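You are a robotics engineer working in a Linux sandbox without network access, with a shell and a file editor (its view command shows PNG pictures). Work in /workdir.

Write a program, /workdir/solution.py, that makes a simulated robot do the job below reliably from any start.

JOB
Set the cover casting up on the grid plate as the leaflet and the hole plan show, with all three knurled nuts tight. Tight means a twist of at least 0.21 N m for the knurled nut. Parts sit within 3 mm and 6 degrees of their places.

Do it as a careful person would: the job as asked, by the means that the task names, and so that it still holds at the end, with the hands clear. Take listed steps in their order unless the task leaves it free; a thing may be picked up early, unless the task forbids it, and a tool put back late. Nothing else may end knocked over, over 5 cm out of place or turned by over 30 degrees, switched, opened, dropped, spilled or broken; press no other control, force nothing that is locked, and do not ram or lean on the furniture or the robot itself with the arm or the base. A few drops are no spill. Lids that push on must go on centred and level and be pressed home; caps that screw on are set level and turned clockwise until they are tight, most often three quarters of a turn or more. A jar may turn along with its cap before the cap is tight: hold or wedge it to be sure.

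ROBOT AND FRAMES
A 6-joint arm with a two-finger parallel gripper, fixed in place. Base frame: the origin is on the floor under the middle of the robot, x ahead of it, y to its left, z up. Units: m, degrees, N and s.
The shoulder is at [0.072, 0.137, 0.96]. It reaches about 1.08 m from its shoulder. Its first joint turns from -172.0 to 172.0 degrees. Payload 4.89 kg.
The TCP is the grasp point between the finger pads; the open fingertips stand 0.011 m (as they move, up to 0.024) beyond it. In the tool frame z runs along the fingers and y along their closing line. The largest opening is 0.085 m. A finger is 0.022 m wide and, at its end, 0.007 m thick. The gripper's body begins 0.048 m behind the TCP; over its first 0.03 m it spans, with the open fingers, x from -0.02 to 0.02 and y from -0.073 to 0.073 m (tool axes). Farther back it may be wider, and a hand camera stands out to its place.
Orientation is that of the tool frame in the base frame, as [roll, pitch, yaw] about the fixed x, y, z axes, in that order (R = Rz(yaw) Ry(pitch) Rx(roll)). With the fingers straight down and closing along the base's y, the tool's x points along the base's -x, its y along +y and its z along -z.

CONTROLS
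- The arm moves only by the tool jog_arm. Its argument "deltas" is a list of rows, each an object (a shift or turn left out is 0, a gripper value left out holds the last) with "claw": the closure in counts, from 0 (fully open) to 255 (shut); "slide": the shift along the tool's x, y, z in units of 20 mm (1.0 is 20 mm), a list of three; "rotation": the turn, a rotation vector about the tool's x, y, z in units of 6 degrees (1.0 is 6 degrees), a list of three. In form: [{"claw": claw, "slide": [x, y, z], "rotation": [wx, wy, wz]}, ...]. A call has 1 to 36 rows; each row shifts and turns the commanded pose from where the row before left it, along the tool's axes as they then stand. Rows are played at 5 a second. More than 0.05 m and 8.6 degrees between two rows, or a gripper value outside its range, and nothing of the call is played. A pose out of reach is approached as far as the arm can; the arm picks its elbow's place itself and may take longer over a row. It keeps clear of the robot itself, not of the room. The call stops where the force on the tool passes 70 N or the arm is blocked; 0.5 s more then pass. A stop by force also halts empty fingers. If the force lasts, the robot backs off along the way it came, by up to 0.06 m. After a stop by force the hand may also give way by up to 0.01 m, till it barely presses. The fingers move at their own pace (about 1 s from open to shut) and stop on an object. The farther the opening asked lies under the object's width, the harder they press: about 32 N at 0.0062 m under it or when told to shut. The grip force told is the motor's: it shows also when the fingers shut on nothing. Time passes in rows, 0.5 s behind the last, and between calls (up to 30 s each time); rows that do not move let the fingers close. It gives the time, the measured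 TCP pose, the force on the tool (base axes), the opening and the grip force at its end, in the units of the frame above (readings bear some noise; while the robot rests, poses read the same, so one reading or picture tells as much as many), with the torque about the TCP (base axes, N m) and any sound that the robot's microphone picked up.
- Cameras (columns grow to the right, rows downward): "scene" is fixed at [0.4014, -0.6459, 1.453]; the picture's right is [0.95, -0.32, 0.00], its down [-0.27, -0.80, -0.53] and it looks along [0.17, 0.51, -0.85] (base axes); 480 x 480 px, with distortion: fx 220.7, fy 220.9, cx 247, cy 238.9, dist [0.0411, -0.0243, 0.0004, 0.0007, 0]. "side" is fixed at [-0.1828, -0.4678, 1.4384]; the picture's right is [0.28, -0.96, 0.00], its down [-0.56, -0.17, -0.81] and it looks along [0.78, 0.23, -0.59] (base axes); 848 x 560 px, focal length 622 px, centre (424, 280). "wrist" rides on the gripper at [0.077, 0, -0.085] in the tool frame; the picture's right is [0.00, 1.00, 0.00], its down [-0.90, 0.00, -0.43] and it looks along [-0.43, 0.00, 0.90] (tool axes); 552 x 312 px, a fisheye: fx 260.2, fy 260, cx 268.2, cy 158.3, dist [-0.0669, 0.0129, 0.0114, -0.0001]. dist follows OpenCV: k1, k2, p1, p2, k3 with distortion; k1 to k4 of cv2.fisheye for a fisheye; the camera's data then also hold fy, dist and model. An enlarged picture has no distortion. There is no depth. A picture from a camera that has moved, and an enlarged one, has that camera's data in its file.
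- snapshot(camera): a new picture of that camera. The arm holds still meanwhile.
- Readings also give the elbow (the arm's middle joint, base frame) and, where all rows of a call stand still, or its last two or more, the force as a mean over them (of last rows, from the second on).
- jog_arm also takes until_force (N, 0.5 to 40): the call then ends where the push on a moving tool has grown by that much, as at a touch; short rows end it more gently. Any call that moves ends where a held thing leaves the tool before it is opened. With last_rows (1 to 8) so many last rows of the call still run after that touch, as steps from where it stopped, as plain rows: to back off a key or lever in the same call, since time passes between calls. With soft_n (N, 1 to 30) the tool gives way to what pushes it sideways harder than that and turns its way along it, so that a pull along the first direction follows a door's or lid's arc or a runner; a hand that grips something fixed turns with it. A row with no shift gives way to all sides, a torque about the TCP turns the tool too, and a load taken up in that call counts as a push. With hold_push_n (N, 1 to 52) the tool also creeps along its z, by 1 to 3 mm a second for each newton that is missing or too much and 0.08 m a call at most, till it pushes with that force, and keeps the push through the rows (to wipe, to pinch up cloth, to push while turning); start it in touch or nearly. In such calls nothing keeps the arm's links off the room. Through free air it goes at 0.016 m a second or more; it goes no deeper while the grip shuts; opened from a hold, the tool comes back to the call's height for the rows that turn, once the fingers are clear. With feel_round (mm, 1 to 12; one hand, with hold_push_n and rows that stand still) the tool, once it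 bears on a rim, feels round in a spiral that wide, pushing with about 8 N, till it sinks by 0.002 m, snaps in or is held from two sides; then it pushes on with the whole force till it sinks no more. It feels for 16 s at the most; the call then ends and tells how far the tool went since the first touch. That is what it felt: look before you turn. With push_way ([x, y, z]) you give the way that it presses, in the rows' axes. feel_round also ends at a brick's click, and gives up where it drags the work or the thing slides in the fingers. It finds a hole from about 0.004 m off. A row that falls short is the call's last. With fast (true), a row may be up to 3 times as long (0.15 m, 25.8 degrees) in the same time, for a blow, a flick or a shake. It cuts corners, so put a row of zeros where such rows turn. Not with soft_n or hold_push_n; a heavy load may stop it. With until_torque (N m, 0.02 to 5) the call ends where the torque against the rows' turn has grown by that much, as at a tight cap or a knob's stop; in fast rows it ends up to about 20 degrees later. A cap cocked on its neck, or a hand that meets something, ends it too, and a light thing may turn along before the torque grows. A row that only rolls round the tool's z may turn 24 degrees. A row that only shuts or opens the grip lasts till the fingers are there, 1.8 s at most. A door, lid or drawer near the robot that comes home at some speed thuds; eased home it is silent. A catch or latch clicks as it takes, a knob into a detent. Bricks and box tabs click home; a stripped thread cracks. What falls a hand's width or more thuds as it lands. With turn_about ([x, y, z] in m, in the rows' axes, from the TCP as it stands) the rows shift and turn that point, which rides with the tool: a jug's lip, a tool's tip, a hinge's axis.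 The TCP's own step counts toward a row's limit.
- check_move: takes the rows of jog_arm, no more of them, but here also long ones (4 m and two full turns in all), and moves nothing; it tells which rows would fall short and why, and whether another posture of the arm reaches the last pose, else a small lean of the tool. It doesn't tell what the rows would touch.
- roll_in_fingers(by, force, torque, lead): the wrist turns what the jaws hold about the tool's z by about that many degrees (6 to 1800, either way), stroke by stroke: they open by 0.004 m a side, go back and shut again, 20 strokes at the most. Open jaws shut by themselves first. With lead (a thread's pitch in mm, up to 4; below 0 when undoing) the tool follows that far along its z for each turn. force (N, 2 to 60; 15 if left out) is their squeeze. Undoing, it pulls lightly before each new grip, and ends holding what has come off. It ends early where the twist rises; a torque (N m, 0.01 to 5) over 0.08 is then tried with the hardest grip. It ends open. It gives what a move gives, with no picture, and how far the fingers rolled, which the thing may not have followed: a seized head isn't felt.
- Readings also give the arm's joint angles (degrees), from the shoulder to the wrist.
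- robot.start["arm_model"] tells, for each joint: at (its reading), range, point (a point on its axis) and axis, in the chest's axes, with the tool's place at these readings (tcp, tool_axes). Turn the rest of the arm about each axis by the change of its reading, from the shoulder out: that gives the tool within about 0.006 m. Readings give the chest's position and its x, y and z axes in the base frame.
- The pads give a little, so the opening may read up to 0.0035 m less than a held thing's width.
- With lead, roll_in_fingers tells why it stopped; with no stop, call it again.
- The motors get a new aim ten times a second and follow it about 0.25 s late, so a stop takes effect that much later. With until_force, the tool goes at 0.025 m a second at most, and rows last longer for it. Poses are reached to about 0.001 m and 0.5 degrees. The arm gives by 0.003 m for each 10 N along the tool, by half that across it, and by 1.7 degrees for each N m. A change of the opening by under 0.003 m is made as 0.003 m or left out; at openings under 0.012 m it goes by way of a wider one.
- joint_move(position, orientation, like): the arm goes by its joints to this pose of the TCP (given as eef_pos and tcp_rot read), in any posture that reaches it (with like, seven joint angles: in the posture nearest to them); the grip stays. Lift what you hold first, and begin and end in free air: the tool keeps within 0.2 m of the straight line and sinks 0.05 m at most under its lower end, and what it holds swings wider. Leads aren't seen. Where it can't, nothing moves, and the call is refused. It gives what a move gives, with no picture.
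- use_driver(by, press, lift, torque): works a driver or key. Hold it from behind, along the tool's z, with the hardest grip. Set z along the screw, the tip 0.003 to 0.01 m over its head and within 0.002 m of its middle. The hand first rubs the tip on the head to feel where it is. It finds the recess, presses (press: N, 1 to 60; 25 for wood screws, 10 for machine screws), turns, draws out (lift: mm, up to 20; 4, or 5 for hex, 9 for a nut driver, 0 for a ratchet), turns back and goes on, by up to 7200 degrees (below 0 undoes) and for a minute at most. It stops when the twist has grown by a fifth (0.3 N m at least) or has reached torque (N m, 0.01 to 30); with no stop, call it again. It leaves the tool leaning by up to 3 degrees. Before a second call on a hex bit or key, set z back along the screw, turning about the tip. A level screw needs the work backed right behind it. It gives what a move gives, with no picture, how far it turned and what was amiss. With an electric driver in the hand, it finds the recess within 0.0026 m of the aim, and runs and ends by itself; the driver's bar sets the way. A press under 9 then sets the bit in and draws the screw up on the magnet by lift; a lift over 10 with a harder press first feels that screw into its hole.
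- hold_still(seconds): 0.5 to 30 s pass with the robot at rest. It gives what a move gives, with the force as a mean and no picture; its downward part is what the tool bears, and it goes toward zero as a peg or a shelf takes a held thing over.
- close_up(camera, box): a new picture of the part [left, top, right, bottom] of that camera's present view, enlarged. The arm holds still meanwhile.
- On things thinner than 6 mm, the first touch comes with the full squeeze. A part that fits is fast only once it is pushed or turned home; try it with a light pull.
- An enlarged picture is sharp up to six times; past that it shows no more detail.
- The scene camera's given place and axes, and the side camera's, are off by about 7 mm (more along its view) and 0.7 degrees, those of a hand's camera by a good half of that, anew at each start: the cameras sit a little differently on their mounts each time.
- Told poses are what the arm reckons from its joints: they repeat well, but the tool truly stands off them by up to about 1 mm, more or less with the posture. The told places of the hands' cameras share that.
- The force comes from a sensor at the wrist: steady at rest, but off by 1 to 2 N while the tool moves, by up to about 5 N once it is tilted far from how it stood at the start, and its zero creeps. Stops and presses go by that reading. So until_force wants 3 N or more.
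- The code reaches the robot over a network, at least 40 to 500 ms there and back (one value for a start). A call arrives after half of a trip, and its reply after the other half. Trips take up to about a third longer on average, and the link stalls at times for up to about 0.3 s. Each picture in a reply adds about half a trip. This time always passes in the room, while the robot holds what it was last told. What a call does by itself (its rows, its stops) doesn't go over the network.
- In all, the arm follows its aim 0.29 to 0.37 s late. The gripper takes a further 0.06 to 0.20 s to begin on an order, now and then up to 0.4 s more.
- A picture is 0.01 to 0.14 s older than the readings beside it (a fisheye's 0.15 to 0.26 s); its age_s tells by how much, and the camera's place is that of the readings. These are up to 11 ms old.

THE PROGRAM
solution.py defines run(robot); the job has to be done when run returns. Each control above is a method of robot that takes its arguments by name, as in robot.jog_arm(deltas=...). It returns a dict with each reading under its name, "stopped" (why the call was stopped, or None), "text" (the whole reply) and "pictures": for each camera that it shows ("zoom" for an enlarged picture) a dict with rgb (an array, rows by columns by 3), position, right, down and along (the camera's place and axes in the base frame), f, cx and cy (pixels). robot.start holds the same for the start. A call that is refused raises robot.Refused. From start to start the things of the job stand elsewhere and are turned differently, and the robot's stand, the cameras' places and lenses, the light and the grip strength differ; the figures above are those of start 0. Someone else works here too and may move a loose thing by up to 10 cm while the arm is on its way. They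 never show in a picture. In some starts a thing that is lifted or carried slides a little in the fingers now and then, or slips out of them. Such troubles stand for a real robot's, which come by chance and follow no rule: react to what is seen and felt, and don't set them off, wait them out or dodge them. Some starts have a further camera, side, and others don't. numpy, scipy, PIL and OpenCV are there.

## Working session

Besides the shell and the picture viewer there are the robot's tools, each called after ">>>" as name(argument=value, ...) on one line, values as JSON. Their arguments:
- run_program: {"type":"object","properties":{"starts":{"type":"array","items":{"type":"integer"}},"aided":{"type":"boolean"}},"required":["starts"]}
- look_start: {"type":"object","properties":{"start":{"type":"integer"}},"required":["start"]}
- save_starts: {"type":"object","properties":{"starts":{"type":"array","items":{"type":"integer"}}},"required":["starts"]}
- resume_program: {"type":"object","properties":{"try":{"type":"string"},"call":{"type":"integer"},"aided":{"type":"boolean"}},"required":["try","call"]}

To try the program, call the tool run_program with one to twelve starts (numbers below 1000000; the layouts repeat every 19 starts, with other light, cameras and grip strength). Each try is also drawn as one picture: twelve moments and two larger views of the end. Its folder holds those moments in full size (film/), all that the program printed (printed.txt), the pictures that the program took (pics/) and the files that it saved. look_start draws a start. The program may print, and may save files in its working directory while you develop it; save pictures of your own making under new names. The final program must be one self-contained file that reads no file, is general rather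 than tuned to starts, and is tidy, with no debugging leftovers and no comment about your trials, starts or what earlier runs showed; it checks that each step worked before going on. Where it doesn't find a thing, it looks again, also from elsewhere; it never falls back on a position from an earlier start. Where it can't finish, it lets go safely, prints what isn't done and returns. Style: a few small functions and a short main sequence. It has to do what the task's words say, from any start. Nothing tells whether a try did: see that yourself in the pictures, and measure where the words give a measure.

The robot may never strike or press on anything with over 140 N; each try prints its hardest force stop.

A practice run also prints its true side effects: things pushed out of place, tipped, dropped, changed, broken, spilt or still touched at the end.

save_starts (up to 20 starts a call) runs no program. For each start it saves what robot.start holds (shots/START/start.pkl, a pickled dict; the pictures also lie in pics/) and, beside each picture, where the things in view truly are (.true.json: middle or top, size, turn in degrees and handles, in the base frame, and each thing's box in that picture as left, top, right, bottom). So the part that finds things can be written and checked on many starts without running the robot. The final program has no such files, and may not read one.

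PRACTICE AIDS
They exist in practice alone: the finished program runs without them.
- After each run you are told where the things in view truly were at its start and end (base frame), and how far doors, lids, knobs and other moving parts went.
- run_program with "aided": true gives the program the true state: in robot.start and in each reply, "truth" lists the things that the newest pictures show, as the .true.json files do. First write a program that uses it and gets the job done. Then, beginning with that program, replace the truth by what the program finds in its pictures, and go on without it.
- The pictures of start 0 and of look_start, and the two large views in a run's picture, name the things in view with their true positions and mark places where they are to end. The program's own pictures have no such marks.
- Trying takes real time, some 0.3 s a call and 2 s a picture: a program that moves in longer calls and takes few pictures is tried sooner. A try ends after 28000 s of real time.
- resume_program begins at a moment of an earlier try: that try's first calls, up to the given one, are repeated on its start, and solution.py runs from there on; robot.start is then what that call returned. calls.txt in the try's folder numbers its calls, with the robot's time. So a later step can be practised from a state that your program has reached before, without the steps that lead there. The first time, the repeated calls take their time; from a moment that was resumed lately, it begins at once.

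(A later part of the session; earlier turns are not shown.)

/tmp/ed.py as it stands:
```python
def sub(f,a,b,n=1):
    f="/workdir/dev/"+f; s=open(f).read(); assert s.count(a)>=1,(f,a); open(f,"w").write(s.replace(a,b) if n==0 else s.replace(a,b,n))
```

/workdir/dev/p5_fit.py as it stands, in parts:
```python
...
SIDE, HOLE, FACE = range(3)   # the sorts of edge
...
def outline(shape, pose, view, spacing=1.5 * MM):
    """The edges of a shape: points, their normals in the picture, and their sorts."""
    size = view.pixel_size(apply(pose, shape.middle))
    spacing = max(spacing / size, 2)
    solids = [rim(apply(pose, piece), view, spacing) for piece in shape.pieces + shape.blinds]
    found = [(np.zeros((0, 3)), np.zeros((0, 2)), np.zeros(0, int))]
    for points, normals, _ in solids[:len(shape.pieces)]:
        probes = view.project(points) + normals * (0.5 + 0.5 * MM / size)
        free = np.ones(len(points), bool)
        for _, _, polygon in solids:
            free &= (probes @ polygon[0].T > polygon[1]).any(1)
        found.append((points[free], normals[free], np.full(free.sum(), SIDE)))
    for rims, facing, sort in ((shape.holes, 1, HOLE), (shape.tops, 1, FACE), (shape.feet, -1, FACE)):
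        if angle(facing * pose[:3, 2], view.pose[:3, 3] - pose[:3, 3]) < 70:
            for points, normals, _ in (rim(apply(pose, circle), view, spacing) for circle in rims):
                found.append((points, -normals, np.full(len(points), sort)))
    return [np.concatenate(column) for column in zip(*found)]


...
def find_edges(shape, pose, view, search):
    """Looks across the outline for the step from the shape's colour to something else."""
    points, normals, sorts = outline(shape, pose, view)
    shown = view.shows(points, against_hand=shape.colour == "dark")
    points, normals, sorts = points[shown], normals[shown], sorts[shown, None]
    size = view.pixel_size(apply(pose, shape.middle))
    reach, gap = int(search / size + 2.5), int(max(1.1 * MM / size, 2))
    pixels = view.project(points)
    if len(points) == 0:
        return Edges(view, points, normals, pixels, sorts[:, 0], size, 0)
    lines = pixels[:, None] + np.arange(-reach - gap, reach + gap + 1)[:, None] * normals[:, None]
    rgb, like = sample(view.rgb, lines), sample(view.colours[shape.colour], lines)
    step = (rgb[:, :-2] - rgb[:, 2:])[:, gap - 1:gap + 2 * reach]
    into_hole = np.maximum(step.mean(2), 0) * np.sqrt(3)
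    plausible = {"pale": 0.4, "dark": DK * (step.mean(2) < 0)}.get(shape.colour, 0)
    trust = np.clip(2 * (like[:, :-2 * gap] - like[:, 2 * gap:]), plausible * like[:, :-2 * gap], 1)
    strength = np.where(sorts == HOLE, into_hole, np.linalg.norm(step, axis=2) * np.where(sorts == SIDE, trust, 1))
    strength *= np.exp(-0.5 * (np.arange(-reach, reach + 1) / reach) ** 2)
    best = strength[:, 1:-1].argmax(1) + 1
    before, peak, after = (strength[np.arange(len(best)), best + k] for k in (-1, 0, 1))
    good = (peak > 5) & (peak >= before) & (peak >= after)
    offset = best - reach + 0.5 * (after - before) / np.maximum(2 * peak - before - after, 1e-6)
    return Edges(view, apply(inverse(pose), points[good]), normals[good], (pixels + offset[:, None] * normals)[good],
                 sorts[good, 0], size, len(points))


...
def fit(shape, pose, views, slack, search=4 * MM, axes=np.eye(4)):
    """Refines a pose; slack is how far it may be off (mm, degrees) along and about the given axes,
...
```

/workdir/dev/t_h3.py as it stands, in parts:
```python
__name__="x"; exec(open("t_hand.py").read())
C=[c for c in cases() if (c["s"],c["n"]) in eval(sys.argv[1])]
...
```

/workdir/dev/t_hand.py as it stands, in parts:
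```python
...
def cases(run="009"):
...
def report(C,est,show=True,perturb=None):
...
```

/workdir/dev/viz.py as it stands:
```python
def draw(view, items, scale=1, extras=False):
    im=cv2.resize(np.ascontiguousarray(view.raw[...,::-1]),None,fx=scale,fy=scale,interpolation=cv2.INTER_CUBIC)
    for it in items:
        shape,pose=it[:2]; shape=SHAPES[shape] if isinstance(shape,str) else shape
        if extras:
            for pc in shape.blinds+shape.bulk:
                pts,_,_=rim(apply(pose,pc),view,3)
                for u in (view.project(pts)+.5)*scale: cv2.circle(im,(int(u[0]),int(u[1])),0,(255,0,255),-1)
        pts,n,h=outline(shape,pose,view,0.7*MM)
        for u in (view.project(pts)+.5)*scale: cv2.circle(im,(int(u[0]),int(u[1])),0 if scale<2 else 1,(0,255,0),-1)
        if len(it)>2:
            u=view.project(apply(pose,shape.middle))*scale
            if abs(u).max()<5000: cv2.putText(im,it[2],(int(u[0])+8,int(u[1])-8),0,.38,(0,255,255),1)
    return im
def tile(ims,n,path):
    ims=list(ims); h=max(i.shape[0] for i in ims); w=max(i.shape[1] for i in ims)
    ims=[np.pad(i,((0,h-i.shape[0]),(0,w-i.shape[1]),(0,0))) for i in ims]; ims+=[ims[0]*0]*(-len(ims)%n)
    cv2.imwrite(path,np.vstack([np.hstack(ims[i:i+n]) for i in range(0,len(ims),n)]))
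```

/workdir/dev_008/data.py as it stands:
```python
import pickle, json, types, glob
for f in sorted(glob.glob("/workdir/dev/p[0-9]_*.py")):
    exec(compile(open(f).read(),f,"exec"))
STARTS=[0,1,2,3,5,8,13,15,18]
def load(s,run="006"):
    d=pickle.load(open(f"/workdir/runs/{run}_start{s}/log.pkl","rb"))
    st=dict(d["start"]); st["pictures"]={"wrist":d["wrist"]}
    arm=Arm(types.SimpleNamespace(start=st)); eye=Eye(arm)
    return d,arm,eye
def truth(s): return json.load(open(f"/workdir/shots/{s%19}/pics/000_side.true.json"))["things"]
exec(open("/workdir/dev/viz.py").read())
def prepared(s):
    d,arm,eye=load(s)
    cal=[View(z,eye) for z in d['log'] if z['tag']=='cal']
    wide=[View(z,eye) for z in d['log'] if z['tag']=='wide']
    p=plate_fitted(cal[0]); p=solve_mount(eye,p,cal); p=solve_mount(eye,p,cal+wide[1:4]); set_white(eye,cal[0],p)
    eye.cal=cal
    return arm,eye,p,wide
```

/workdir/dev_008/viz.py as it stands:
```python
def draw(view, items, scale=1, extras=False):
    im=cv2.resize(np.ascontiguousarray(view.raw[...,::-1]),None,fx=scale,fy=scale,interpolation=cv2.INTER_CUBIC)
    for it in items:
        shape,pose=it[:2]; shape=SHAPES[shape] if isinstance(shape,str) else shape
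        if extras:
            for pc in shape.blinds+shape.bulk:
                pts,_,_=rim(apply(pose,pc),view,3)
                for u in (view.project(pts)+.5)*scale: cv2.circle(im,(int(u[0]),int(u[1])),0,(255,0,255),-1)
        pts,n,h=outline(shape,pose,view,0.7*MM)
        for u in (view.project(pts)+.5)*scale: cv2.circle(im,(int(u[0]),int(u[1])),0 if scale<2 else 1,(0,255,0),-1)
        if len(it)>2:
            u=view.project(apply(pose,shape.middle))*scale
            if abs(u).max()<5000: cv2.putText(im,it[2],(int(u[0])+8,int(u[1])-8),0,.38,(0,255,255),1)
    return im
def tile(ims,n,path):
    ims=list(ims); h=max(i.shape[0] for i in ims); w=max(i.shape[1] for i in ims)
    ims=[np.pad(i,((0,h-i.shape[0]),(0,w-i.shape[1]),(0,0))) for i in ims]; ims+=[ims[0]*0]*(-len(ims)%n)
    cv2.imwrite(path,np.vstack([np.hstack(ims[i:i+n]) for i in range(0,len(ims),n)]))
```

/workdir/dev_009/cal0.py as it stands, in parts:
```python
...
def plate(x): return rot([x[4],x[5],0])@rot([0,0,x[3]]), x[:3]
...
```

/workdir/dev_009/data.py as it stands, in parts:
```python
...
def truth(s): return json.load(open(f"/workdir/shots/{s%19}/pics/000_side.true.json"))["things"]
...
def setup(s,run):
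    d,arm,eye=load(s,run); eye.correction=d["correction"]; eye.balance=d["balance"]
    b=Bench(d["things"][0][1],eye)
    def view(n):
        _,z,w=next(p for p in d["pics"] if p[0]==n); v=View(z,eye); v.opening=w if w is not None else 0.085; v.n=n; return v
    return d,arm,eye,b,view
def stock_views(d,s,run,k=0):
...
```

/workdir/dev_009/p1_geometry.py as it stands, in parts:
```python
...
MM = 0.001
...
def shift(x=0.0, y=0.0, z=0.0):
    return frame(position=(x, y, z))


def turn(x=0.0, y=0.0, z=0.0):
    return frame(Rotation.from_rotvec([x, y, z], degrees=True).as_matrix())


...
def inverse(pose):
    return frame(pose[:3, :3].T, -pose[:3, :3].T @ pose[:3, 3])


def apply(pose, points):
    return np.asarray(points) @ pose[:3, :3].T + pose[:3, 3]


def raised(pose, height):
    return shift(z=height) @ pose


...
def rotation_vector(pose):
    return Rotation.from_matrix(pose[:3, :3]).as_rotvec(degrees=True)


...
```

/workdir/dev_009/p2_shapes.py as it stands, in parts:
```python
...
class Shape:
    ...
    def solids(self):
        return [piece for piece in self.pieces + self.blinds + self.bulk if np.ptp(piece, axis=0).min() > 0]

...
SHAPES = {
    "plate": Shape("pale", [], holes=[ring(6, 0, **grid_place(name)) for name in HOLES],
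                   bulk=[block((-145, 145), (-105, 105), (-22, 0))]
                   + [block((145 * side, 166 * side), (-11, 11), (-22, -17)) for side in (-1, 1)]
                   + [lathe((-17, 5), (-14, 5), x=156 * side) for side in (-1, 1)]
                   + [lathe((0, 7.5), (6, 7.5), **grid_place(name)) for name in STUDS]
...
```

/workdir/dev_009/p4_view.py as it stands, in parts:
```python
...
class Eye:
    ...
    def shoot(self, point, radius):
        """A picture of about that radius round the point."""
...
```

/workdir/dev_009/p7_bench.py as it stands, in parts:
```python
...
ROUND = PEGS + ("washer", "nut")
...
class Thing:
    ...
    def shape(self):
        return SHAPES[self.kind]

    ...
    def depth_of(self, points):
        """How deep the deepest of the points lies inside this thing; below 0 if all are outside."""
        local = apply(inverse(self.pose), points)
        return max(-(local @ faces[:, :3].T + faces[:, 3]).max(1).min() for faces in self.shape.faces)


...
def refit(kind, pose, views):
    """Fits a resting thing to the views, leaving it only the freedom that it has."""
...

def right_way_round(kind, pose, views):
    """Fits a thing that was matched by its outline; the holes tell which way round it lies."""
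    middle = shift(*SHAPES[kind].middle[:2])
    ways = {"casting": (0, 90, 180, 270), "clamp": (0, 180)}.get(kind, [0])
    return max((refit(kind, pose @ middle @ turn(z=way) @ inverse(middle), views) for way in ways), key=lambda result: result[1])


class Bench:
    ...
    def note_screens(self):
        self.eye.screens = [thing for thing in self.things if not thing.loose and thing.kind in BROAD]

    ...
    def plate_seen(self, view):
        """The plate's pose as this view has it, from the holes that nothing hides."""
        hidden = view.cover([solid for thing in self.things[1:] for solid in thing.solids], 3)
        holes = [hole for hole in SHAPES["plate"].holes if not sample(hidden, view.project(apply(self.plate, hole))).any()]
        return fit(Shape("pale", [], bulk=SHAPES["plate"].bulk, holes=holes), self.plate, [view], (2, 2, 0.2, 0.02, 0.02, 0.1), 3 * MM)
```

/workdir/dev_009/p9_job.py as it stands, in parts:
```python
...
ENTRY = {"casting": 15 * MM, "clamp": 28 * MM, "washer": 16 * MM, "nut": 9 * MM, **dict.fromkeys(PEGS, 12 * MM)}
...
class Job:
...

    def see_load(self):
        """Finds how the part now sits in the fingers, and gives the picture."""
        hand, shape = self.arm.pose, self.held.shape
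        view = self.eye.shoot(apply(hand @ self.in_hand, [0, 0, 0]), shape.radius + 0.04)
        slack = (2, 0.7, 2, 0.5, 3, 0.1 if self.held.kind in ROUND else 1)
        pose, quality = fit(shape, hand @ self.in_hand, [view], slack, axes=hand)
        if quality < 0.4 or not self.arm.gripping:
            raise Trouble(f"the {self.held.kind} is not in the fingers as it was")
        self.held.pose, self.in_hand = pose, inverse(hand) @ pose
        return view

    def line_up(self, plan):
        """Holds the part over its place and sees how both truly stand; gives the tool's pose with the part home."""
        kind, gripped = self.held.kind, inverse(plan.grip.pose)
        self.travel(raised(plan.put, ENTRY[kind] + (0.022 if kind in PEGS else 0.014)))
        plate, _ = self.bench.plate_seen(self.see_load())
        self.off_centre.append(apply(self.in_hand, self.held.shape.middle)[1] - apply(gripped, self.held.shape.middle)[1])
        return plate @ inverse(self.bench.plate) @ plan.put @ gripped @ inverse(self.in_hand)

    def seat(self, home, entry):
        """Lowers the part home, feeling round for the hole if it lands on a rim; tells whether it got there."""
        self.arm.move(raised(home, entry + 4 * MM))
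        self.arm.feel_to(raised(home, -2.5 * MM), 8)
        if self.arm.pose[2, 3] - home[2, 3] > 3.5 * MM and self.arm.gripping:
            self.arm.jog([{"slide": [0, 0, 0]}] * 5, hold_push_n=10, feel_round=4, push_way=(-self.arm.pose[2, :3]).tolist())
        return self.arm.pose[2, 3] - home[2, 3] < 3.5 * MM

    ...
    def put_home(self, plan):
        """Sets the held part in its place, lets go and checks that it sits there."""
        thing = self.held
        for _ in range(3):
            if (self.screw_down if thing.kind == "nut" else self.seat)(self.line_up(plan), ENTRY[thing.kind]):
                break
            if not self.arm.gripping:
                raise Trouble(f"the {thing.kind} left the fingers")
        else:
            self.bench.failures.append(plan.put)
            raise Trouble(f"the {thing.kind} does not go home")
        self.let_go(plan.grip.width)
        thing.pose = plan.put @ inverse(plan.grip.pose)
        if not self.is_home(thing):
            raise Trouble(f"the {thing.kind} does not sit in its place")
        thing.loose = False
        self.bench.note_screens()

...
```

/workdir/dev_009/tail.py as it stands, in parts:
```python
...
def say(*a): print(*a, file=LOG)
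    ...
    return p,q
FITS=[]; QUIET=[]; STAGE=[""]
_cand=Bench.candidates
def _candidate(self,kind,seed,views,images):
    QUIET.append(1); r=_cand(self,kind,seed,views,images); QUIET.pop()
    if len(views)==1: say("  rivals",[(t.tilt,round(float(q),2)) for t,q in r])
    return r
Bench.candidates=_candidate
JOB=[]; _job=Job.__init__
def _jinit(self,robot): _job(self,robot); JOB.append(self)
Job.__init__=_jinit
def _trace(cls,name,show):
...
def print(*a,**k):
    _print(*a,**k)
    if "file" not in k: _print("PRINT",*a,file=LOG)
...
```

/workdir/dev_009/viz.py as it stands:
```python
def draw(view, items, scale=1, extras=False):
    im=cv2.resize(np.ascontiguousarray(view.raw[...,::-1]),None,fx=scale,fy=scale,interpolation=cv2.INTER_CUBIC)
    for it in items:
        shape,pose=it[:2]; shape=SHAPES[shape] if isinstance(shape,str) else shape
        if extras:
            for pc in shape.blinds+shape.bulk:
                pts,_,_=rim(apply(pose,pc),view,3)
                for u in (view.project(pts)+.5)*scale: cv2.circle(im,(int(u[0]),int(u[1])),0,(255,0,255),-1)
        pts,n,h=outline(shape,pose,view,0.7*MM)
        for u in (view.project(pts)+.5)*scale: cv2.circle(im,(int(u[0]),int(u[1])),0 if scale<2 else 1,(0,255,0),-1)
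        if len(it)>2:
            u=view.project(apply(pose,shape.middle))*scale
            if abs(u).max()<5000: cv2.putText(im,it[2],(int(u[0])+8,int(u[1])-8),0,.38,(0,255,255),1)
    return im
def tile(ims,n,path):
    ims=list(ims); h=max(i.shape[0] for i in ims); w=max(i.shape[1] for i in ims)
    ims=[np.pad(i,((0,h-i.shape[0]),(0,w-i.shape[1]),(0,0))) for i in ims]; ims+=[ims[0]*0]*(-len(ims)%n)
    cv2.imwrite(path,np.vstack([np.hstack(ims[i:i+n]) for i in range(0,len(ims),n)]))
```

View /workdir/v/a.jpg

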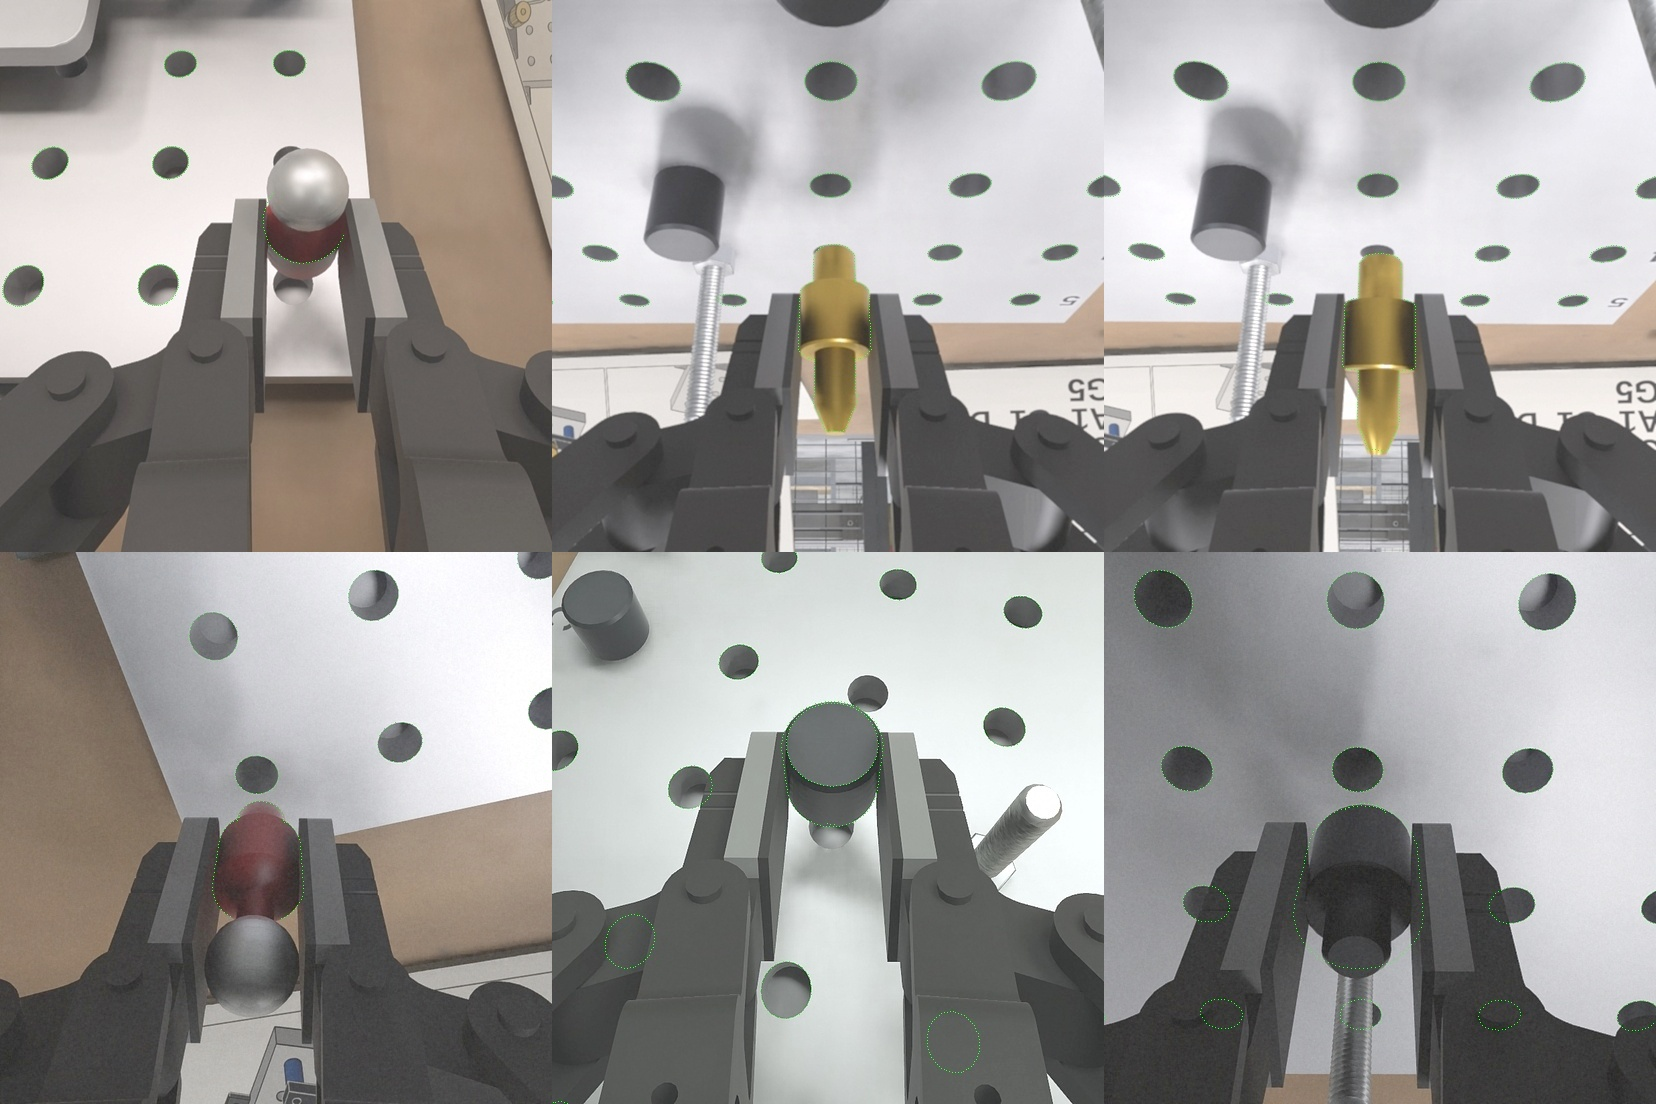

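```bash
cd /workdir/dev; python3 - <<'E'
exec(open("/tmp/ed.py").read())
sub("p5_fit.py","    for points, normals, _ in solids[:len(shape.pieces)]:","    for (points, normals, _), sort in zip(solids, [SIDE] * len(shape.pieces) + [FACE] * len(shape.blinds)):")
sub("p5_fit.py","np.full(free.sum(), SIDE)))","np.full(free.sum(), sort)))")
E
cat > t_h2.py <<'E'
__name__="x"; exec(open("t_hand.py").read())
CC=cases(); C=[c for c in CC if c["first"]]
USED=[0]
def est(c,p0):
    sh=SHAPES[c["kind"]]; hand=c["hand"]; yaw=0.1 if c["kind"] in ROUND else 1; V=[c["view"]]
    piv=hand@shift(z=0.01); out=[]
    for drop,pitch in [(0,0),(3,0),(6,0),(9,0),(0,-6),(0,6),(0,-12),(0,12)]:
        g=raised(piv@turn(y=pitch)@inverse(piv)@p0,-drop*MM)
        p,q=fit(sh,g,V,(1.2,1,1,0.5,SP,yaw,.3,.3,.6),axes=hand)
        d=(apply(p,sh.middle)-apply(g,sh.middle))@hand[:3,:3]/MM
        out.append((q-LA*(d[0]**2+d[2]**2)-PD*(drop>0)-PP*(pitch!=0),p,q,drop,pitch))
    b=max(out,key=lambda r:r[0]); USED[0]+=(b[3]!=0 or b[4]!=0)
    return b[1],b[2]
SP,LA,PD,PP=eval(sys.argv[1])
print("== none"); report(C,est); print("loose used",USED,len(C))
print("== retries"); report([c for c in CC if not c["first"]],est)
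for pert in ((0,0,3,0,0,0),(0,0,7,0,0,0),(0,0,0,0,12,0),(0,0,0,0,-12,0),(2.5,0,0,0,0,0)):
    print("==",pert); USED[0]=0; report([c for c in C if c["lean"]=="0/0" or pert[2]==0][::2],est,False,pert); print("loose used",USED)
E
python3 t_h2.py "(1.2,0.02,0.06,0.12)"
```

```text
== none
    11 #302 washer 0/0 q=0.81 ez=2.0 d=[-2.   0.5 -1.1] r=[ 0.3 -0.8 -0. ]
    13 #44 button 0/0 q=0.87 ez=-2.0 d=[1.  1.  2.8] r=[-0.2  1.4  0. ]
    13 #76 button 35/55 q=0.86 ez=1.9 d=[1.7 0.9 0.5] r=[ 0.4 -5.9  0. ]
    13 #220 washer 0/0 q=0.81 ez=1.5 d=[ 2.6  1.3 -1.1] r=[-0.1  5.  -0. ]
    13 #234 washer 0/0 q=0.86 ez=1.2 d=[ 2.4  1.2 -0.9] r=[-0.2  4.2 -0. ]
    14 #94 button 35/55 q=0.91 ez=-2.6 d=[-0.5 -1.   2.2] r=[ 0.5 -1.4  0. ]
    3 #189 clamp 0/0 q=0.71 ez=0.6 d=[-1.3  1.4 -0.3] r=[-0.1 -3.9 -0.8]
    6 #101 dowel 45/45 q=0.64 ez=-3.0 d=[-3.9  1.2  4.5] r=[0.1 6.8 0. ]
    6 #189 clamp 0/0 q=0.81 ez=2.6 d=[ 0.3 -0.2  2.7] r=[-0.1 -1.1 -0.1]
    9 #249 washer 0/0 q=0.74 ez=1.6 d=[ 2.6  0.6 -0.9] r=[-0.   4.8 -0. ]
button   n=33 ez mean 0.09 rms 0.89 max 2.6 | pitch mean 0.1 rms 1.5 | q 0.88 min 0.73 | dx 0.3+-0.7
dowel    n=20 ez mean 0.06 rms 0.85 max 3.0 | pitch mean 0.4 rms 1.6 | q 0.85 min 0.64 | dx -0.2+-1.0
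heel     n=30 ez mean 0.40 rms 0.88 max 2.0 | pitch mean 1.3 rms 1.5 | q 0.86 min 0.71 | dx 0.2+-0.8
casting  n=10 ez mean -0.58 rms 0.73 max 1.3 | pitch mean -0.4 rms 0.5 | q 0.85 min 0.81 | dx -0.3+-1.0
clamp    n=32 ez mean 0.34 rms 0.73 max 2.6 | pitch mean 0.3 rms 1.0 | q 0.88 min 0.71 | dx -0.1+-1.1
washer   n=30 ez mean 0.84 rms 1.00 max 2.0 | pitch mean -0.7 rms 2.1 | q 0.75 min 0.60 | dx 0.5+-1.0
nut      n=30 ez mean 0.40 rms 0.57 max 1.3 | pitch mean -0.2 rms 0.4 | q 0.88 min 0.76 | dx 0.1+-0.6
ball     n=10 ez mean 0.11 rms 0.82 max 1.7 | pitch mean 0.2 rms 0.6 | q 0.85 min 0.77 | dx -0.1+-0.8
time/case 0.51
loose used [16] 195
== retries
    10 #67 button 0/0 q=0.97 ez=4.7 d=[-1.5  0.1 -0.2] r=[-0. -7. -0.]
    10 #73 button 0/0 q=0.98 ez=0.7 d=[-1.7  0.1 -0.3] r=[-0.2 -4.6 -0. ]
    6 #208 clamp 0/0 q=0.75 ez=4.7 d=[-0.6  0.4  0. ] r=[0.1 1.2 0.8]
    6 #213 clamp 0/0 q=0.82 ez=7.3 d=[-0.4  0.5  0.7] r=[0.  2.8 1.1]
    6 #244 clamp 0/0 q=0.77 ez=7.3 d=[-0.2  0.8 -1.2] r=[-0.1  0.9 -0.3]
    6 #249 clamp 0/0 q=0.59 ez=11.0 d=[-0.2  0.3  0.2] r=[-0.   4.7  0.7]
button   n=2 ez mean 2.71 rms 3.37 max 4.7 | pitch mean -5.8 rms 5.9 | q 0.98 min 0.97 | dx -1.6+-0.1
dowel    n=1 ez mean 0.10 rms 0.10 max 0.1 | pitch mean 3.4 rms 3.4 | q 0.78 min 0.78 | dx -1.6+-0.0
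clamp    n=4 ez mean 7.58 rms 7.90 max 11.0 | pitch mean 2.4 rms 2.8 | q 0.73 min 0.59 | dx -0.4+-0.2
time/case 0.51
== (0, 0, 3, 0, 0, 0)
button   n=12 ez mean 0.28 rms 1.83 max 3.0 | pitch mean 0.6 rms 0.7 | q 0.89 min 0.80 | dx 0.4+-0.7
dowel    n=6 ez mean 1.12 rms 1.27 max 1.9 | pitch mean -0.0 rms 0.2 | q 0.87 min 0.78 | dx 1.0+-0.4
heel     n=13 ez mean 1.25 rms 1.85 max 3.3 | pitch mean 1.4 rms 1.5 | q 0.86 min 0.73 | dx 0.7+-0.5
clamp    n=17 ez mean 0.80 rms 1.08 max 2.6 | pitch mean 0.7 rms 1.4 | q 0.88 min 0.81 | dx 0.2+-1.1
washer   n=13 ez mean 1.07 rms 1.63 max 3.1 | pitch mean -1.3 rms 1.6 | q 0.72 min 0.60 | dx 0.8+-0.3
nut      n=17 ez mean 1.08 rms 1.50 max 2.7 | pitch mean -0.3 rms 0.4 | q 0.88 min 0.81 | dx 0.7+-0.4
casting  n=4 ez mean -0.54 rms 0.75 max 1.3 | pitch mean -0.3 rms 0.5 | q 0.86 min 0.83 | dx -0.2+-1.1
ball     n=2 ez mean 0.70 rms 1.92 max 2.5 | pitch mean -0.2 rms 0.6 | q 0.85 min 0.83 | dx -0.2+-0.9
time/case 0.39
loose used [49]
== (0, 0, 7, 0, 0, 0)
button   n=12 ez mean -0.01 rms 1.06 max 1.8 | pitch mean 0.7 rms 0.7 | q 0.89 min 0.80 | dx 0.2+-0.3
dowel    n=6 ez mean 0.80 rms 0.89 max 1.4 | pitch mean 0.0 rms 0.2 | q 0.87 min 0.77 | dx 0.8+-0.4
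heel     n=13 ez mean 0.87 rms 1.35 max 2.8 | pitch mean 1.5 rms 1.5 | q 0.86 min 0.71 | dx 0.4+-0.7
clamp    n=17 ez mean 0.89 rms 1.59 max 5.5 | pitch mean 0.8 rms 1.9 | q 0.88 min 0.76 | dx 0.3+-0.8
washer   n=13 ez mean 0.74 rms 1.07 max 2.0 | pitch mean -1.2 rms 1.5 | q 0.73 min 0.61 | dx 0.5+-0.7
nut      n=17 ez mean 0.23 rms 0.87 max 1.5 | pitch mean -0.1 rms 0.3 | q 0.88 min 0.78 | dx 0.1+-0.4
casting  n=4 ez mean 1.79 rms 4.90 max 9.6 | pitch mean -1.1 rms 1.8 | q 0.78 min 0.54 | dx -0.1+-1.1
ball     n=2 ez mean 0.46 rms 1.05 max 1.4 | pitch mean -0.1 rms 0.3 | q 0.83 min 0.81 | dx -0.5+-0.2
time/case 0.36
loose used [84]
== (0, 0, 0, 0, 12, 0)
button   n=17 ez mean 0.27 rms 0.81 max 1.9 | pitch mean -0.8 rms 2.7 | q 0.88 min 0.64 | dx 0.1+-0.9
dowel    n=10 ez mean 0.66 rms 1.03 max 2.0 | pitch mean -1.2 rms 2.1 | q 0.81 min 0.51 | dx 0.0+-1.1
heel     n=15 ez mean 0.54 rms 0.78 max 1.5 | pitch mean 1.2 rms 1.5 | q 0.84 min 0.71 | dx 0.3+-0.8
clamp    n=16 ez mean 0.04 rms 2.74 max 6.6 | pitch mean -2.0 rms 5.1 | q 0.86 min 0.68 | dx -0.6+-1.4
washer   n=15 ez mean -1.29 rms 2.02 max 4.9 | pitch mean -8.0 rms 8.1 | q 0.77 min 0.58 | dx -1.6+-0.7
nut      n=15 ez mean 0.37 rms 0.48 max 1.0 | pitch mean -0.9 rms 2.0 | q 0.88 min 0.82 | dx 0.2+-0.8
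casting  n=5 ez mean 0.63 rms 2.09 max 4.0 | pitch mean -2.9 rms 4.4 | q 0.82 min 0.73 | dx 0.4+-0.7
ball     n=5 ez mean 0.99 rms 1.18 max 2.2 | pitch mean 0.2 rms 1.1 | q 0.83 min 0.70 | dx 0.8+-0.6
time/case 0.40
loose used [79]
== (0, 0, 0, 0, -12, 0)
button   n=17 ez mean 0.40 rms 1.03 max 2.8 | pitch mean 0.8 rms 2.6 | q 0.89 min 0.81 | dx 0.4+-0.9
dowel    n=10 ez mean -0.44 rms 1.58 max 4.2 | pitch mean 3.8 rms 6.4 | q 0.84 min 0.69 | dx -0.6+-1.9
heel     n=15 ez mean 0.39 rms 0.68 max 1.5 | pitch mean 2.4 rms 3.0 | q 0.83 min 0.71 | dx 0.2+-0.9
clamp    n=16 ez mean 1.20 rms 1.50 max 4.2 | pitch mean 1.3 rms 1.7 | q 0.89 min 0.76 | dx 0.1+-1.5
washer   n=15 ez mean 1.56 rms 1.69 max 2.6 | pitch mean 2.7 rms 4.1 | q 0.76 min 0.57 | dx 0.9+-1.2
nut      n=15 ez mean 0.43 rms 0.55 max 0.9 | pitch mean 2.2 rms 3.3 | q 0.85 min 0.75 | dx 0.4+-0.8
casting  n=5 ez mean -0.56 rms 0.78 max 1.2 | pitch mean -0.2 rms 0.3 | q 0.86 min 0.80 | dx 0.1+-0.7
ball     n=5 ez mean -0.40 rms 0.82 max 1.3 | pitch mean 1.7 rms 1.8 | q 0.82 min 0.70 | dx -0.4+-0.6
time/case 0.39
loose used [54]
== (2.5, 0, 0, 0, 0, 0)
button   n=17 ez mean -1.50 rms 2.18 max 4.9 | pitch mean 0.5 rms 2.0 | q 0.89 min 0.75 | dx -1.1+-1.0
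dowel    n=10 ez mean -0.83 rms 1.69 max 2.9 | pitch mean 1.6 rms 3.9 | q 0.82 min 0.66 | dx -1.0+-0.9
heel     n=15 ez mean -1.76 rms 2.31 max 4.5 | pitch mean 2.3 rms 2.4 | q 0.85 min 0.73 | dx -1.5+-0.7
clamp    n=16 ez mean 0.38 rms 0.99 max 2.3 | pitch mean 0.7 rms 1.2 | q 0.88 min 0.76 | dx -0.3+-1.4
washer   n=15 ez mean -0.88 rms 1.80 max 4.1 | pitch mean -1.0 rms 1.9 | q 0.77 min 0.60 | dx -1.1+-0.9
nut      n=15 ez mean -1.92 rms 2.40 max 4.6 | pitch mean 0.1 rms 0.3 | q 0.87 min 0.77 | dx -1.4+-0.4
casting  n=5 ez mean -0.89 rms 1.04 max 1.4 | pitch mean -0.3 rms 0.5 | q 0.85 min 0.80 | dx -0.1+-0.7
ball     n=5 ez mean -1.51 rms 1.71 max 2.4 | pitch mean 1.1 rms 1.2 | q 0.85 min 0.76 | dx -1.3+-0.5
time/case 0.41
loose used [53]
```

```bash
cd /workdir/dev; python3 - <<'E'
exec(open("/tmp/ed.py").read())
sub("p7_bench.py",'''def right_way_round(''','''def fit_held(kind, pose, view, pitches):
    """Fits a part in the fingers: as it was thought to sit, unless it is seen much better slid down or pitched."""
    shape, pads = SHAPES[kind], view.hand @ shift(z=0.01)
    slack = (1.2, 1, 1, 0.5, 1.2, 0.1 if kind in ROUND else 1, 0.3, 0.3, 0.6)
    guesses = [pose] + [raised(pose, -drop * MM) for drop in (3, 6, 9)]
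    guesses += [pads @ turn(y=pitch) @ inverse(pads) @ pose for pitch in pitches]
    fits = [fit(shape, guess, [view], slack, axes=view.hand) for guess in guesses]
    moves = [(apply(found, shape.middle) - apply(guess, shape.middle)) @ view.hand[:3, [0, 2]] / MM
             for guess, (found, _) in zip(guesses, fits)]
    merits = [quality - 0.02 * move @ move - 0.08 * (guess is not pose) for guess, (_, quality), move in zip(guesses, fits, moves)]
    return fits[np.argmax(merits)]


def right_way_round(''')
sub("p9_job.py",'''    def see_load(self):
        """Finds how the part now sits in the fingers, and gives the picture."""
        hand, shape = self.arm.pose, self.held.shape
        view = self.eye.shoot(apply(hand @ self.in_hand, [0, 0, 0]), shape.radius + 0.04)
        slack = (2, 0.7, 2, 0.5, 3, 0.1 if self.held.kind in ROUND else 1)
        pose, quality = fit(shape, hand @ self.in_hand, [view], slack, axes=hand)
''','''    def see_load(self, pushed):
        """Finds how the part now sits in the fingers, where a push may have pitched it; gives the picture."""
        hand = self.arm.pose
        view = self.eye.shoot(apply(hand @ self.in_hand, [0, 0, 0]), self.held.shape.radius + 0.04)
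        pose, quality = fit_held(self.held.kind, hand @ self.in_hand, view, (-14, -7, 7, 14) if pushed else ())
''')
sub("p9_job.py","def line_up(self, plan):","def line_up(self, plan, again):")
sub("p9_job.py","self.bench.plate_seen(self.see_load())","self.bench.plate_seen(self.see_load(again))")
sub("p9_job.py",'''        for _ in range(3):
            if (self.screw_down if thing.kind == "nut" else self.seat)(self.line_up(plan), ENTRY[thing.kind]):''','''        for attempt in range(3):
            if (self.screw_down if thing.kind == "nut" else self.seat)(self.line_up(plan, attempt > 0), ENTRY[thing.kind]):''')
sub("p9_job.py","if self.arm.pose[2, 3] - home[2, 3] > 3.5 * MM and self.arm.gripping:","if self.arm.pose[2, 3] - home[2, 3] > 0.4 * entry and self.arm.gripping:")
sub("p9_job.py","return self.arm.pose[2, 3] - home[2, 3] < 3.5 * MM","return self.arm.pose[2, 3] - home[2, 3] < 0.4 * entry")
sub("tail.py","FITS=[]; QUIET=[]; STAGE=[\"\"]\n",'''FITS=[]; QUIET=[]; STAGE=[""]
_held=fit_held
def fit_held(kind,pose,v,pitches):
    QUIET.append(1); p,q=_held(kind,pose,v,pitches); QUIET.pop(); shape=SHAPES[kind]; A=v.hand[:3,:3]
    d=(apply(p,shape.middle)-apply(pose,shape.middle))@A*1000; r=rotation_vector(p@inverse(pose))@A
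    say(f"  fit #{v.n} {kind} q={q:.2f} d={d.round(1)} r={r.round(1)}")
    FITS.append((v.n,kind,pose,None,None,v.hand,p,q,STAGE[0],[(t.kind,t.pose,t.loose) for t in JOB[0].bench.things]))
    v.drawn.append((shape,p))
    return p,q
''')
E
cat > t_fp.py <<'E'
exec(open("data.py").read())
import collections
R=collections.defaultdict(list)
for dd in sorted(glob.glob("/workdir/runs/009_start*")):
    s=int(dd.split("start")[1]); d,arm,eye,b,view=setup(s,"009")
    for n,kind,pose,slack,search,axes,p,q,stage,things in d["fits"]:
        if stage not in ("is_home","pick") or kind=="plate": continue
        v=view(n); b.things=[Thing(*t) for t in things]; b.note_screens()
        for DK in (0,0.4):
            R[kind,stage,DK,"true"].append(refit(kind,pose,[v])[1])
            if SHAPES[kind].colour=="dark":
              for dx,dy in ((0.04,0),(0,0.04),(-0.04,0),(0,-0.04)):
                off=b.plate[:3,:2]@[dx,dy]; p2=shift(*off)@pose
                if all(t.depth_of(Thing(kind,p2).skin)<0 for t in b.things[1:]) or kind=="clamp": R[kind,stage,DK,"false"].append(refit(kind,p2,[v])[1])
for k in sorted(R):
    if SHAPES[k[0]].colour=="dark" or k[2]: print(k,len(R[k]),np.percentile(R[k],[0,5,50,95,100]).round(2))
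E
python3 t_fp.py; cat t_survey.py
```

```text
('ball', 'is_home', 0.4, 'true') 10 [0.93 0.94 0.96 0.99 1.  ]
('ball', 'pick', 0.4, 'true') 10 [0.8  0.84 0.95 0.97 0.97]
('button', 'is_home', 0, 'false') 128 [0.   0.02 0.12 0.35 0.7 ]
('button', 'is_home', 0, 'true') 32 [0.59 0.6  0.72 0.86 0.93]
('button', 'is_home', 0.4, 'false') 128 [0.   0.02 0.12 0.34 0.7 ]
('button', 'is_home', 0.4, 'true') 32 [0.6  0.63 0.79 0.88 0.97]
('button', 'pick', 0, 'false') 164 [0.   0.   0.02 0.17 0.5 ]
('button', 'pick', 0, 'true') 45 [0.54 0.62 0.81 0.95 0.98]
('button', 'pick', 0.4, 'false') 164 [0.   0.   0.01 0.18 0.5 ]
('button', 'pick', 0.4, 'true') 45 [0.54 0.63 0.8  0.95 0.98]
('casting', 'is_home', 0.4, 'true') 10 [0.81 0.81 0.83 0.88 0.88]
('casting', 'pick', 0.4, 'true') 10 [0.92 0.93 0.98 1.   1.  ]
('clamp', 'is_home', 0, 'false') 120 [0.   0.03 0.31 0.55 0.66]
('clamp', 'is_home', 0, 'true') 30 [0.66 0.7  0.8  0.92 0.95]
('clamp', 'is_home', 0.4, 'false') 120 [0.   0.04 0.39 0.57 0.67]
('clamp', 'is_home', 0.4, 'true') 30 [0.84 0.84 0.91 0.94 0.98]
('clamp', 'pick', 0, 'false') 128 [0.   0.   0.05 0.43 0.5 ]
('clamp', 'pick', 0, 'true') 32 [0.46 0.8  0.99 1.   1.  ]
('clamp', 'pick', 0.4, 'false') 128 [0.   0.   0.06 0.44 0.5 ]
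('clamp', 'pick', 0.4, 'true') 32 [0.76 0.89 0.99 1.   1.  ]
('dowel', 'is_home', 0.4, 'true') 20 [0.7  0.82 0.98 1.   1.  ]
('dowel', 'pick', 0.4, 'true') 24 [0.55 0.71 0.93 1.   1.  ]
('heel', 'is_home', 0.4, 'true') 30 [0.92 0.95 1.   1.   1.  ]
('heel', 'pick', 0.4, 'true') 30 [0.62 0.63 0.75 0.85 0.9 ]
('nut', 'is_home', 0.4, 'true') 30 [0.62 0.66 0.72 0.82 0.83]
('nut', 'pick', 0.4, 'true') 33 [0.67 0.72 0.91 0.94 0.95]
('washer', 'is_home', 0.4, 'true') 30 [0.63 0.68 0.8  0.93 0.94]
('washer', 'pick', 0.4, 'true') 31 [0.75 0.79 0.89 0.97 0.98]
import sys,time,os
os.environ["OMP_NUM_THREADS"]="1"; os.environ["OPENBLAS_NUM_THREADS"]="1"
exec(open("/workdir/dev/data.py").read())
NAMES={"rest button":"button","bullet dowel":"dowel","heel post":"heel","probe ball post":"ball","cover casting":"casting","strap clamp":"clamp","thick washer":"washer"}
def one(a):
    run,s=a.split(":"); s=int(s); out=[]
    d,arm,eye,b,view=setup(s,run); views=[view(n) for n in stock_views(d,s,run)]; t0=time.time()
    b.take_stock(views); plate=b.plate
    pickle.dump([(t.kind,t.pose,t.loose) for t in b.things],open(f"/tmp/bench{s}.pkl","wb"))
    out.append(f"start {s} {time.time()-t0:.0f}s n={len(b.things)}")
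    tr=truth(s)
    for th in b.things[1:]:
        c=[(np.linalg.norm(np.array(t['centre'])-th.middle),t) for t in tr if NAMES.get(t['name'])==th.kind]
        e=min(c,key=lambda x:x[0]) if c else None
        bad=e is not None and (e[0]>0.0035 or abs(e[1]['tilt']-th.tilt)>20)
        if bad or (th.kind=="nut" and th.tilt): out.append(f"    {th.kind} {np.round(apply(inverse(plate),th.middle)*1000)} tilt {th.tilt} "+(f"{e[1]['tilt']} err {np.round((th.middle-e[1]['centre'])*1000,1)}" if e else ""))
    tile([draw(v,[(t.kind,t.pose) for t in b.things],1,False) for v in views],3,f"/workdir/v/s{s}.png")
    return "\n".join(out)
if __name__=="__main__":
    import multiprocessing as mp
    with mp.Pool(os.cpu_count()) as p:
        for r in p.imap(one,sys.argv[1:]): print(r)
```

```bash
cd /workdir/dev; python3 - <<'E'
exec(open("/tmp/ed.py").read())
sub("p5_fit.py","DK=0.4\n",""); sub("p5_fit.py","DK * (step","0.4 * (step")
E
python3 t_survey.py 008:0 008:1 008:2 008:4 008:5 008:8 008:15 009:3 009:6 009:7 009:9 009:10 009:11 009:12 009:13 009:14 009:16 009:17; grep -n "stock\|PRINT\|^pick\|rivals" /workdir/runs/009_start16/log.txt | cut -c1-420 | head -30
```

```text
start 0 38s n=24
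start 1 39s n=24
start 2 38s n=24
start 4 36s n=24
start 5 37s n=24
start 8 37s n=24
start 15 37s n=24
start 3 38s n=24
start 6 28s n=24
start 7 34s n=24
start 9 38s n=24
start 10 33s n=24
start 11 35s n=24
start 12 34s n=24
start 13 33s n=24
start 14 36s n=24
start 16 37s n=24
start 17 36s n=24
11:stock: sheet[157. 288.] plan[-281.  324.] rack[-300.  -25.] holder[ 345. -100.] casting[242.  87.] washer[ 345. -150.] washer[345. -50.] washer[ 344. -101.] clamp[ 233. -157.] clamp[ -82. -177.] clamp[ 114. -199.] nut[428. -48.] nut[ 313. -215.] nut[405.  71.] heel[-415. -172.] heel[-182.  -37.] heel[-106.  166.] dowel[-191.  115.] dowel[-368. -200.] ball[   7. -157.] button[-248.  179.] button[-476.   14.] button
13:pick button at [-278. -161.   -6.] cost 1.6 lean 0/0
17:  rivals [(0, 0.7), (90, 0.39), (90, 0.34), (180, 0.39)]
35:pick button at [-248.  179.   -6.] cost 2.6 lean 24/24
39:  rivals [(0, 0.9), (90, 0.36), (90, 0.39), (180, 0.35)]
44:PRINT button for E1: the fingers did not get round it
52:stock: sheet[157. 288.] plan[-281.  324.] rack[-300.  -25.] holder[ 345. -100.] casting[242.  87.] washer[ 345. -150.] washer[345. -50.] washer[ 344. -101.] clamp[ 233. -157.] clamp[ -81. -177.] clamp[ 114. -199.] nut[428. -48.] nut[405.  71.] nut[-369. -206.]L heel[-415. -172.] heel[-107.  166.] heel[-182.  -37.] dowel[-191.  116.] dowel[ 313. -207.] ball[   7. -157.] button[-333.  197.]L button[-476.   15.]
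53:pick button at [-476.   15.   -6.] cost 2.6 lean 24/24
57:  rivals [(0, 0.87), (90, 0.45), (90, 0.53), (180, 0.34)]
75:PRINT button for D3: there is no room to grip the button
83:stock: sheet[157. 288.] plan[-281.  324.] rack[-300.  -25.] holder[ 345. -100.] casting[242.  87.] washer[ 345. -150.] washer[345. -50.] washer[ 344. -101.] clamp[ -82. -177.] clamp[ 233. -157.] clamp[ 114. -199.] nut[428. -48.] nut[405.  71.] nut[-371. -206.]L heel[-415. -172.] heel[-106.  166.] heel[-182.  -37.] dowel[-191.  116.] dowel[ 313. -207.] ball[   7. -157.] button[-333.  197.]L
84:PRINT button for D3: there is no room to grip the button
93:stock: sheet[157. 288.] plan[-281.  324.] rack[-300.  -25.] holder[ 345. -100.] casting[242.  87.] washer[ 345. -150.] washer[345. -50.] washer[ 344. -100.] clamp[ -82. -177.] clamp[ 233. -157.] clamp[ 114. -198.] nut[ 313. -215.] nut[428. -47.] nut[405.  71.] heel[-415. -172.] heel[-106.  166.] heel[-182.  -37.] dowel[-191.  116.] dowel[-368. -200.] ball[   7. -157.] button[-333.  197.]L
94:PRINT button for D3: there is no room to grip the button
101:stock: sheet[157. 288.] plan[-281.  324.] rack[-300.  -25.] holder[ 345. -100.] casting[242.  87.] washer[ 345. -150.] washer[ 344. -101.] washer[345. -50.] clamp[ -82. -177.] clamp[ 233. -157.] clamp[ 114. -199.] nut[428. -48.] nut[405.  71.] nut[-370. -207.]L heel[-415. -172.] heel[-106.  166.] heel[-182.  -37.] dowel[-191.  115.] dowel[ 313. -207.] ball[   7. -157.] button[-333.  197.]L
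102:PRINT button for D3: there is no room to grip the button
110:stock: sheet[157. 288.] plan[-281.  324.] rack[-300.  -25.] holder[ 345. -100.] casting[242.  87.] washer[ 345. -150.] washer[345. -50.] washer[ 344. -101.] clamp[ 233. -157.] clamp[ -82. -177.] clamp[ 114. -198.] nut[428. -47.] nut[ 313. -215.] nut[405.  71.] heel[-415. -172.] heel[-106.  166.] heel[-182.  -37.] dowel[-191.  115.] dowel[-368. -200.] ball[   7. -157.] button[-333.  197.]L
111:PRINT button for D3: there is no room to grip the button
120:stock: sheet[157. 288.] plan[-281.  324.] rack[-300.  -25.] holder[ 345. -100.] casting[242.  87.] washer[ 345. -150.] washer[345. -50.] washer[ 344. -101.] clamp[ -82. -177.] clamp[ 233. -157.] clamp[ 114. -199.] nut[405.  71.] nut[428. -48.] nut[-372. -206.]L heel[-415. -172.] heel[-106.  166.] heel[-182.  -37.] dowel[-191.  115.] ball[   7. -157.] button[-333.  197.]L
121:PRINT button for D3: there is no room to grip the button
128:stock: sheet[157. 288.] plan[-281.  324.] rack[-300.  -25.] holder[ 345. -100.] casting[242.  87.] washer[ 345. -150.] washer[345. -50.] washer[ 344. -101.] clamp[ 233. -157.] clamp[ -82. -177.] clamp[ 113. -199.] nut[ 313. -215.] nut[428. -47.] nut[404.  71.] heel[-415. -172.] heel[-182.  -37.] heel[-107.  166.] dowel[-191.  115.] dowel[-368. -200.] ball[   7. -157.] button[-333.  197.]L
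129:PRINT button for D3: there is no room to grip the button
131:PRINT Stopped: the button could not be set at D3. Not done: button at D3, dowel at C3, dowel at E2, heel at A1, heel at G1, heel at D5, casting at D2, clamp at B1, clamp at F1, clamp at D4, washer at B1, washer at F1, washer at D4, nut at B1, nut at F1, nut at D4, ball at G5
```

```bash
cd /workdir/dev; sed -n 35,52p /workdir/runs/009_start16/log.txt | cut -c1-250; python3 - <<'E'
import cv2,glob
exec(open("data.py").read())
d,arm,eye,b,view=setup(16,"009")
print([p[0] for p in d["pics"]][:30])
print([ (t['name'],t['centre'],t['tilt']) for t in truth(16) if 'button' in t['name']])
ns=stock_views(d,16,"009",1); print(ns)
ims=[cv2.imread(sorted(glob.glob("/workdir/runs/009_start16/fit0*.jpg"))[3])]+[view(n).raw[...,::-1] for n in ns[:2]]
tile(ims,3,"/workdir/v/a.jpg")
E
```

```text
pick button at [-248.  179.   -6.] cost 2.6 lean 24/24
  #36 t=105 jog_arm rows=12  pos=[0.9696, -0.2683, 0.8623] F=[-0.2, -1.0, 0.7] T=[0.11, 0.04, 0.06] w=0.0275 g=0.0 stop=None
  #37 t=107 jog_arm rows=3  pos=[0.9695, -0.2687, 0.852] F=[-0.3, -1.0, 0.5] T=[0.11, 0.01, 0.06] w=0.0275 g=0.1 stop=None
  fit #38 button q=0.90 d=[ 0.5 -0.5 -0.2] r=[0. 0. 0.]
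  rivals [(0, 0.9), (90, 0.36), (90, 0.39), (180, 0.35)]
  #39 t=109 jog_arm rows=3  pos=[0.971, -0.2674, 0.826] F=[0.4, -0.6, 0.9] T=[0.07, 0.11, 0.03] w=0.0275 g=0.1 stop=None
  #40 t=113 jog_arm rows=14 {'until_force': 5} pos=[0.9709, -0.2682, 0.7819] F=[0.1, -0.4, 0.7] T=[0.02, 0.06, 0.03] w=0.0275 g=0.1 stop=None
  #41 t=114 jog_arm rows=1  pos=[0.9709, -0.2682, 0.782] F=[0.2, -0.3, 1.1] T=[0.03, 0.1, 0.01] w=0.0 g=32.2 stop=None
  TROUBLE in pick : the fingers did not get round it
PRINT button for E1: the fingers did not get round it
free_hand 
  #42 t=118 jog_arm rows=11  pos=[0.8974, -0.0513, 1.0528] F=[-0.3, -0.1, 0.4] T=[-0.01, -0.04, -0.01] w=0.0851 g=0.1 stop=None
  #44 t=120 jog_arm rows=6  pos=[0.8788, -0.1741, 1.0524] F=[0.5, 0.3, 0.4] T=[-0.05, 0.1, 0.0] w=0.0851 g=0.1 stop=None
  #46 t=123 jog_arm rows=7  pos=[0.7699, -0.2961, 1.0532] F=[-0.3, -0.2, -0.1] T=[0.01, -0.02, 0.01] w=0.0851 g=0.1 stop=None
  #48 t=126 jog_arm rows=7  pos=[0.6513, -0.4146, 1.0522] F=[0.2, 0.5, -0.3] T=[-0.07, 0.03, 0.01] w=0.0851 g=0.0 stop=None
  #50 t=129 jog_arm rows=7  pos=[0.5322, -0.5323, 1.0534] F=[-0.1, 0.4, -0.1] T=[-0.06, -0.01, 0.0] w=0.0851 g=0.1 stop=None
  #52 t=132 jog_arm rows=7  pos=[0.4134, -0.6518, 1.052] F=[0.1, 0.1, 0.1] T=[-0.02, 0.04, 0.01] w=0.0851 g=0.1 stop=None
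stock: sheet[157. 288.] plan[-281.  324.] rack[-300.  -25.] holder[ 345. -100.] casting[242.  87.] washer[ 345. -150.] washer[345. -50.] washer[ 344. -101.] clamp[ 233. -157.] clamp[ -81. -177.] clamp[ 114. -199.] nut[428. -48.] nut[405.  71.] nut[-3
[2, 4, 6, 8, 10, 12, 14, 16, 18, 20, 23, 30, 35, 38, 43, 45, 47, 49, 51, 53, 56, 63, 68, 70, 72, 74, 76, 78, 80, 82]
[('rest button', [1.022, 0.005, 0.756], 0), ('rest button', [0.758, -0.012, 0.756], 0), ('rest button', [0.978, -0.273, 0.756], 0)]
[43, 45, 47, 49, 51, 53]
```

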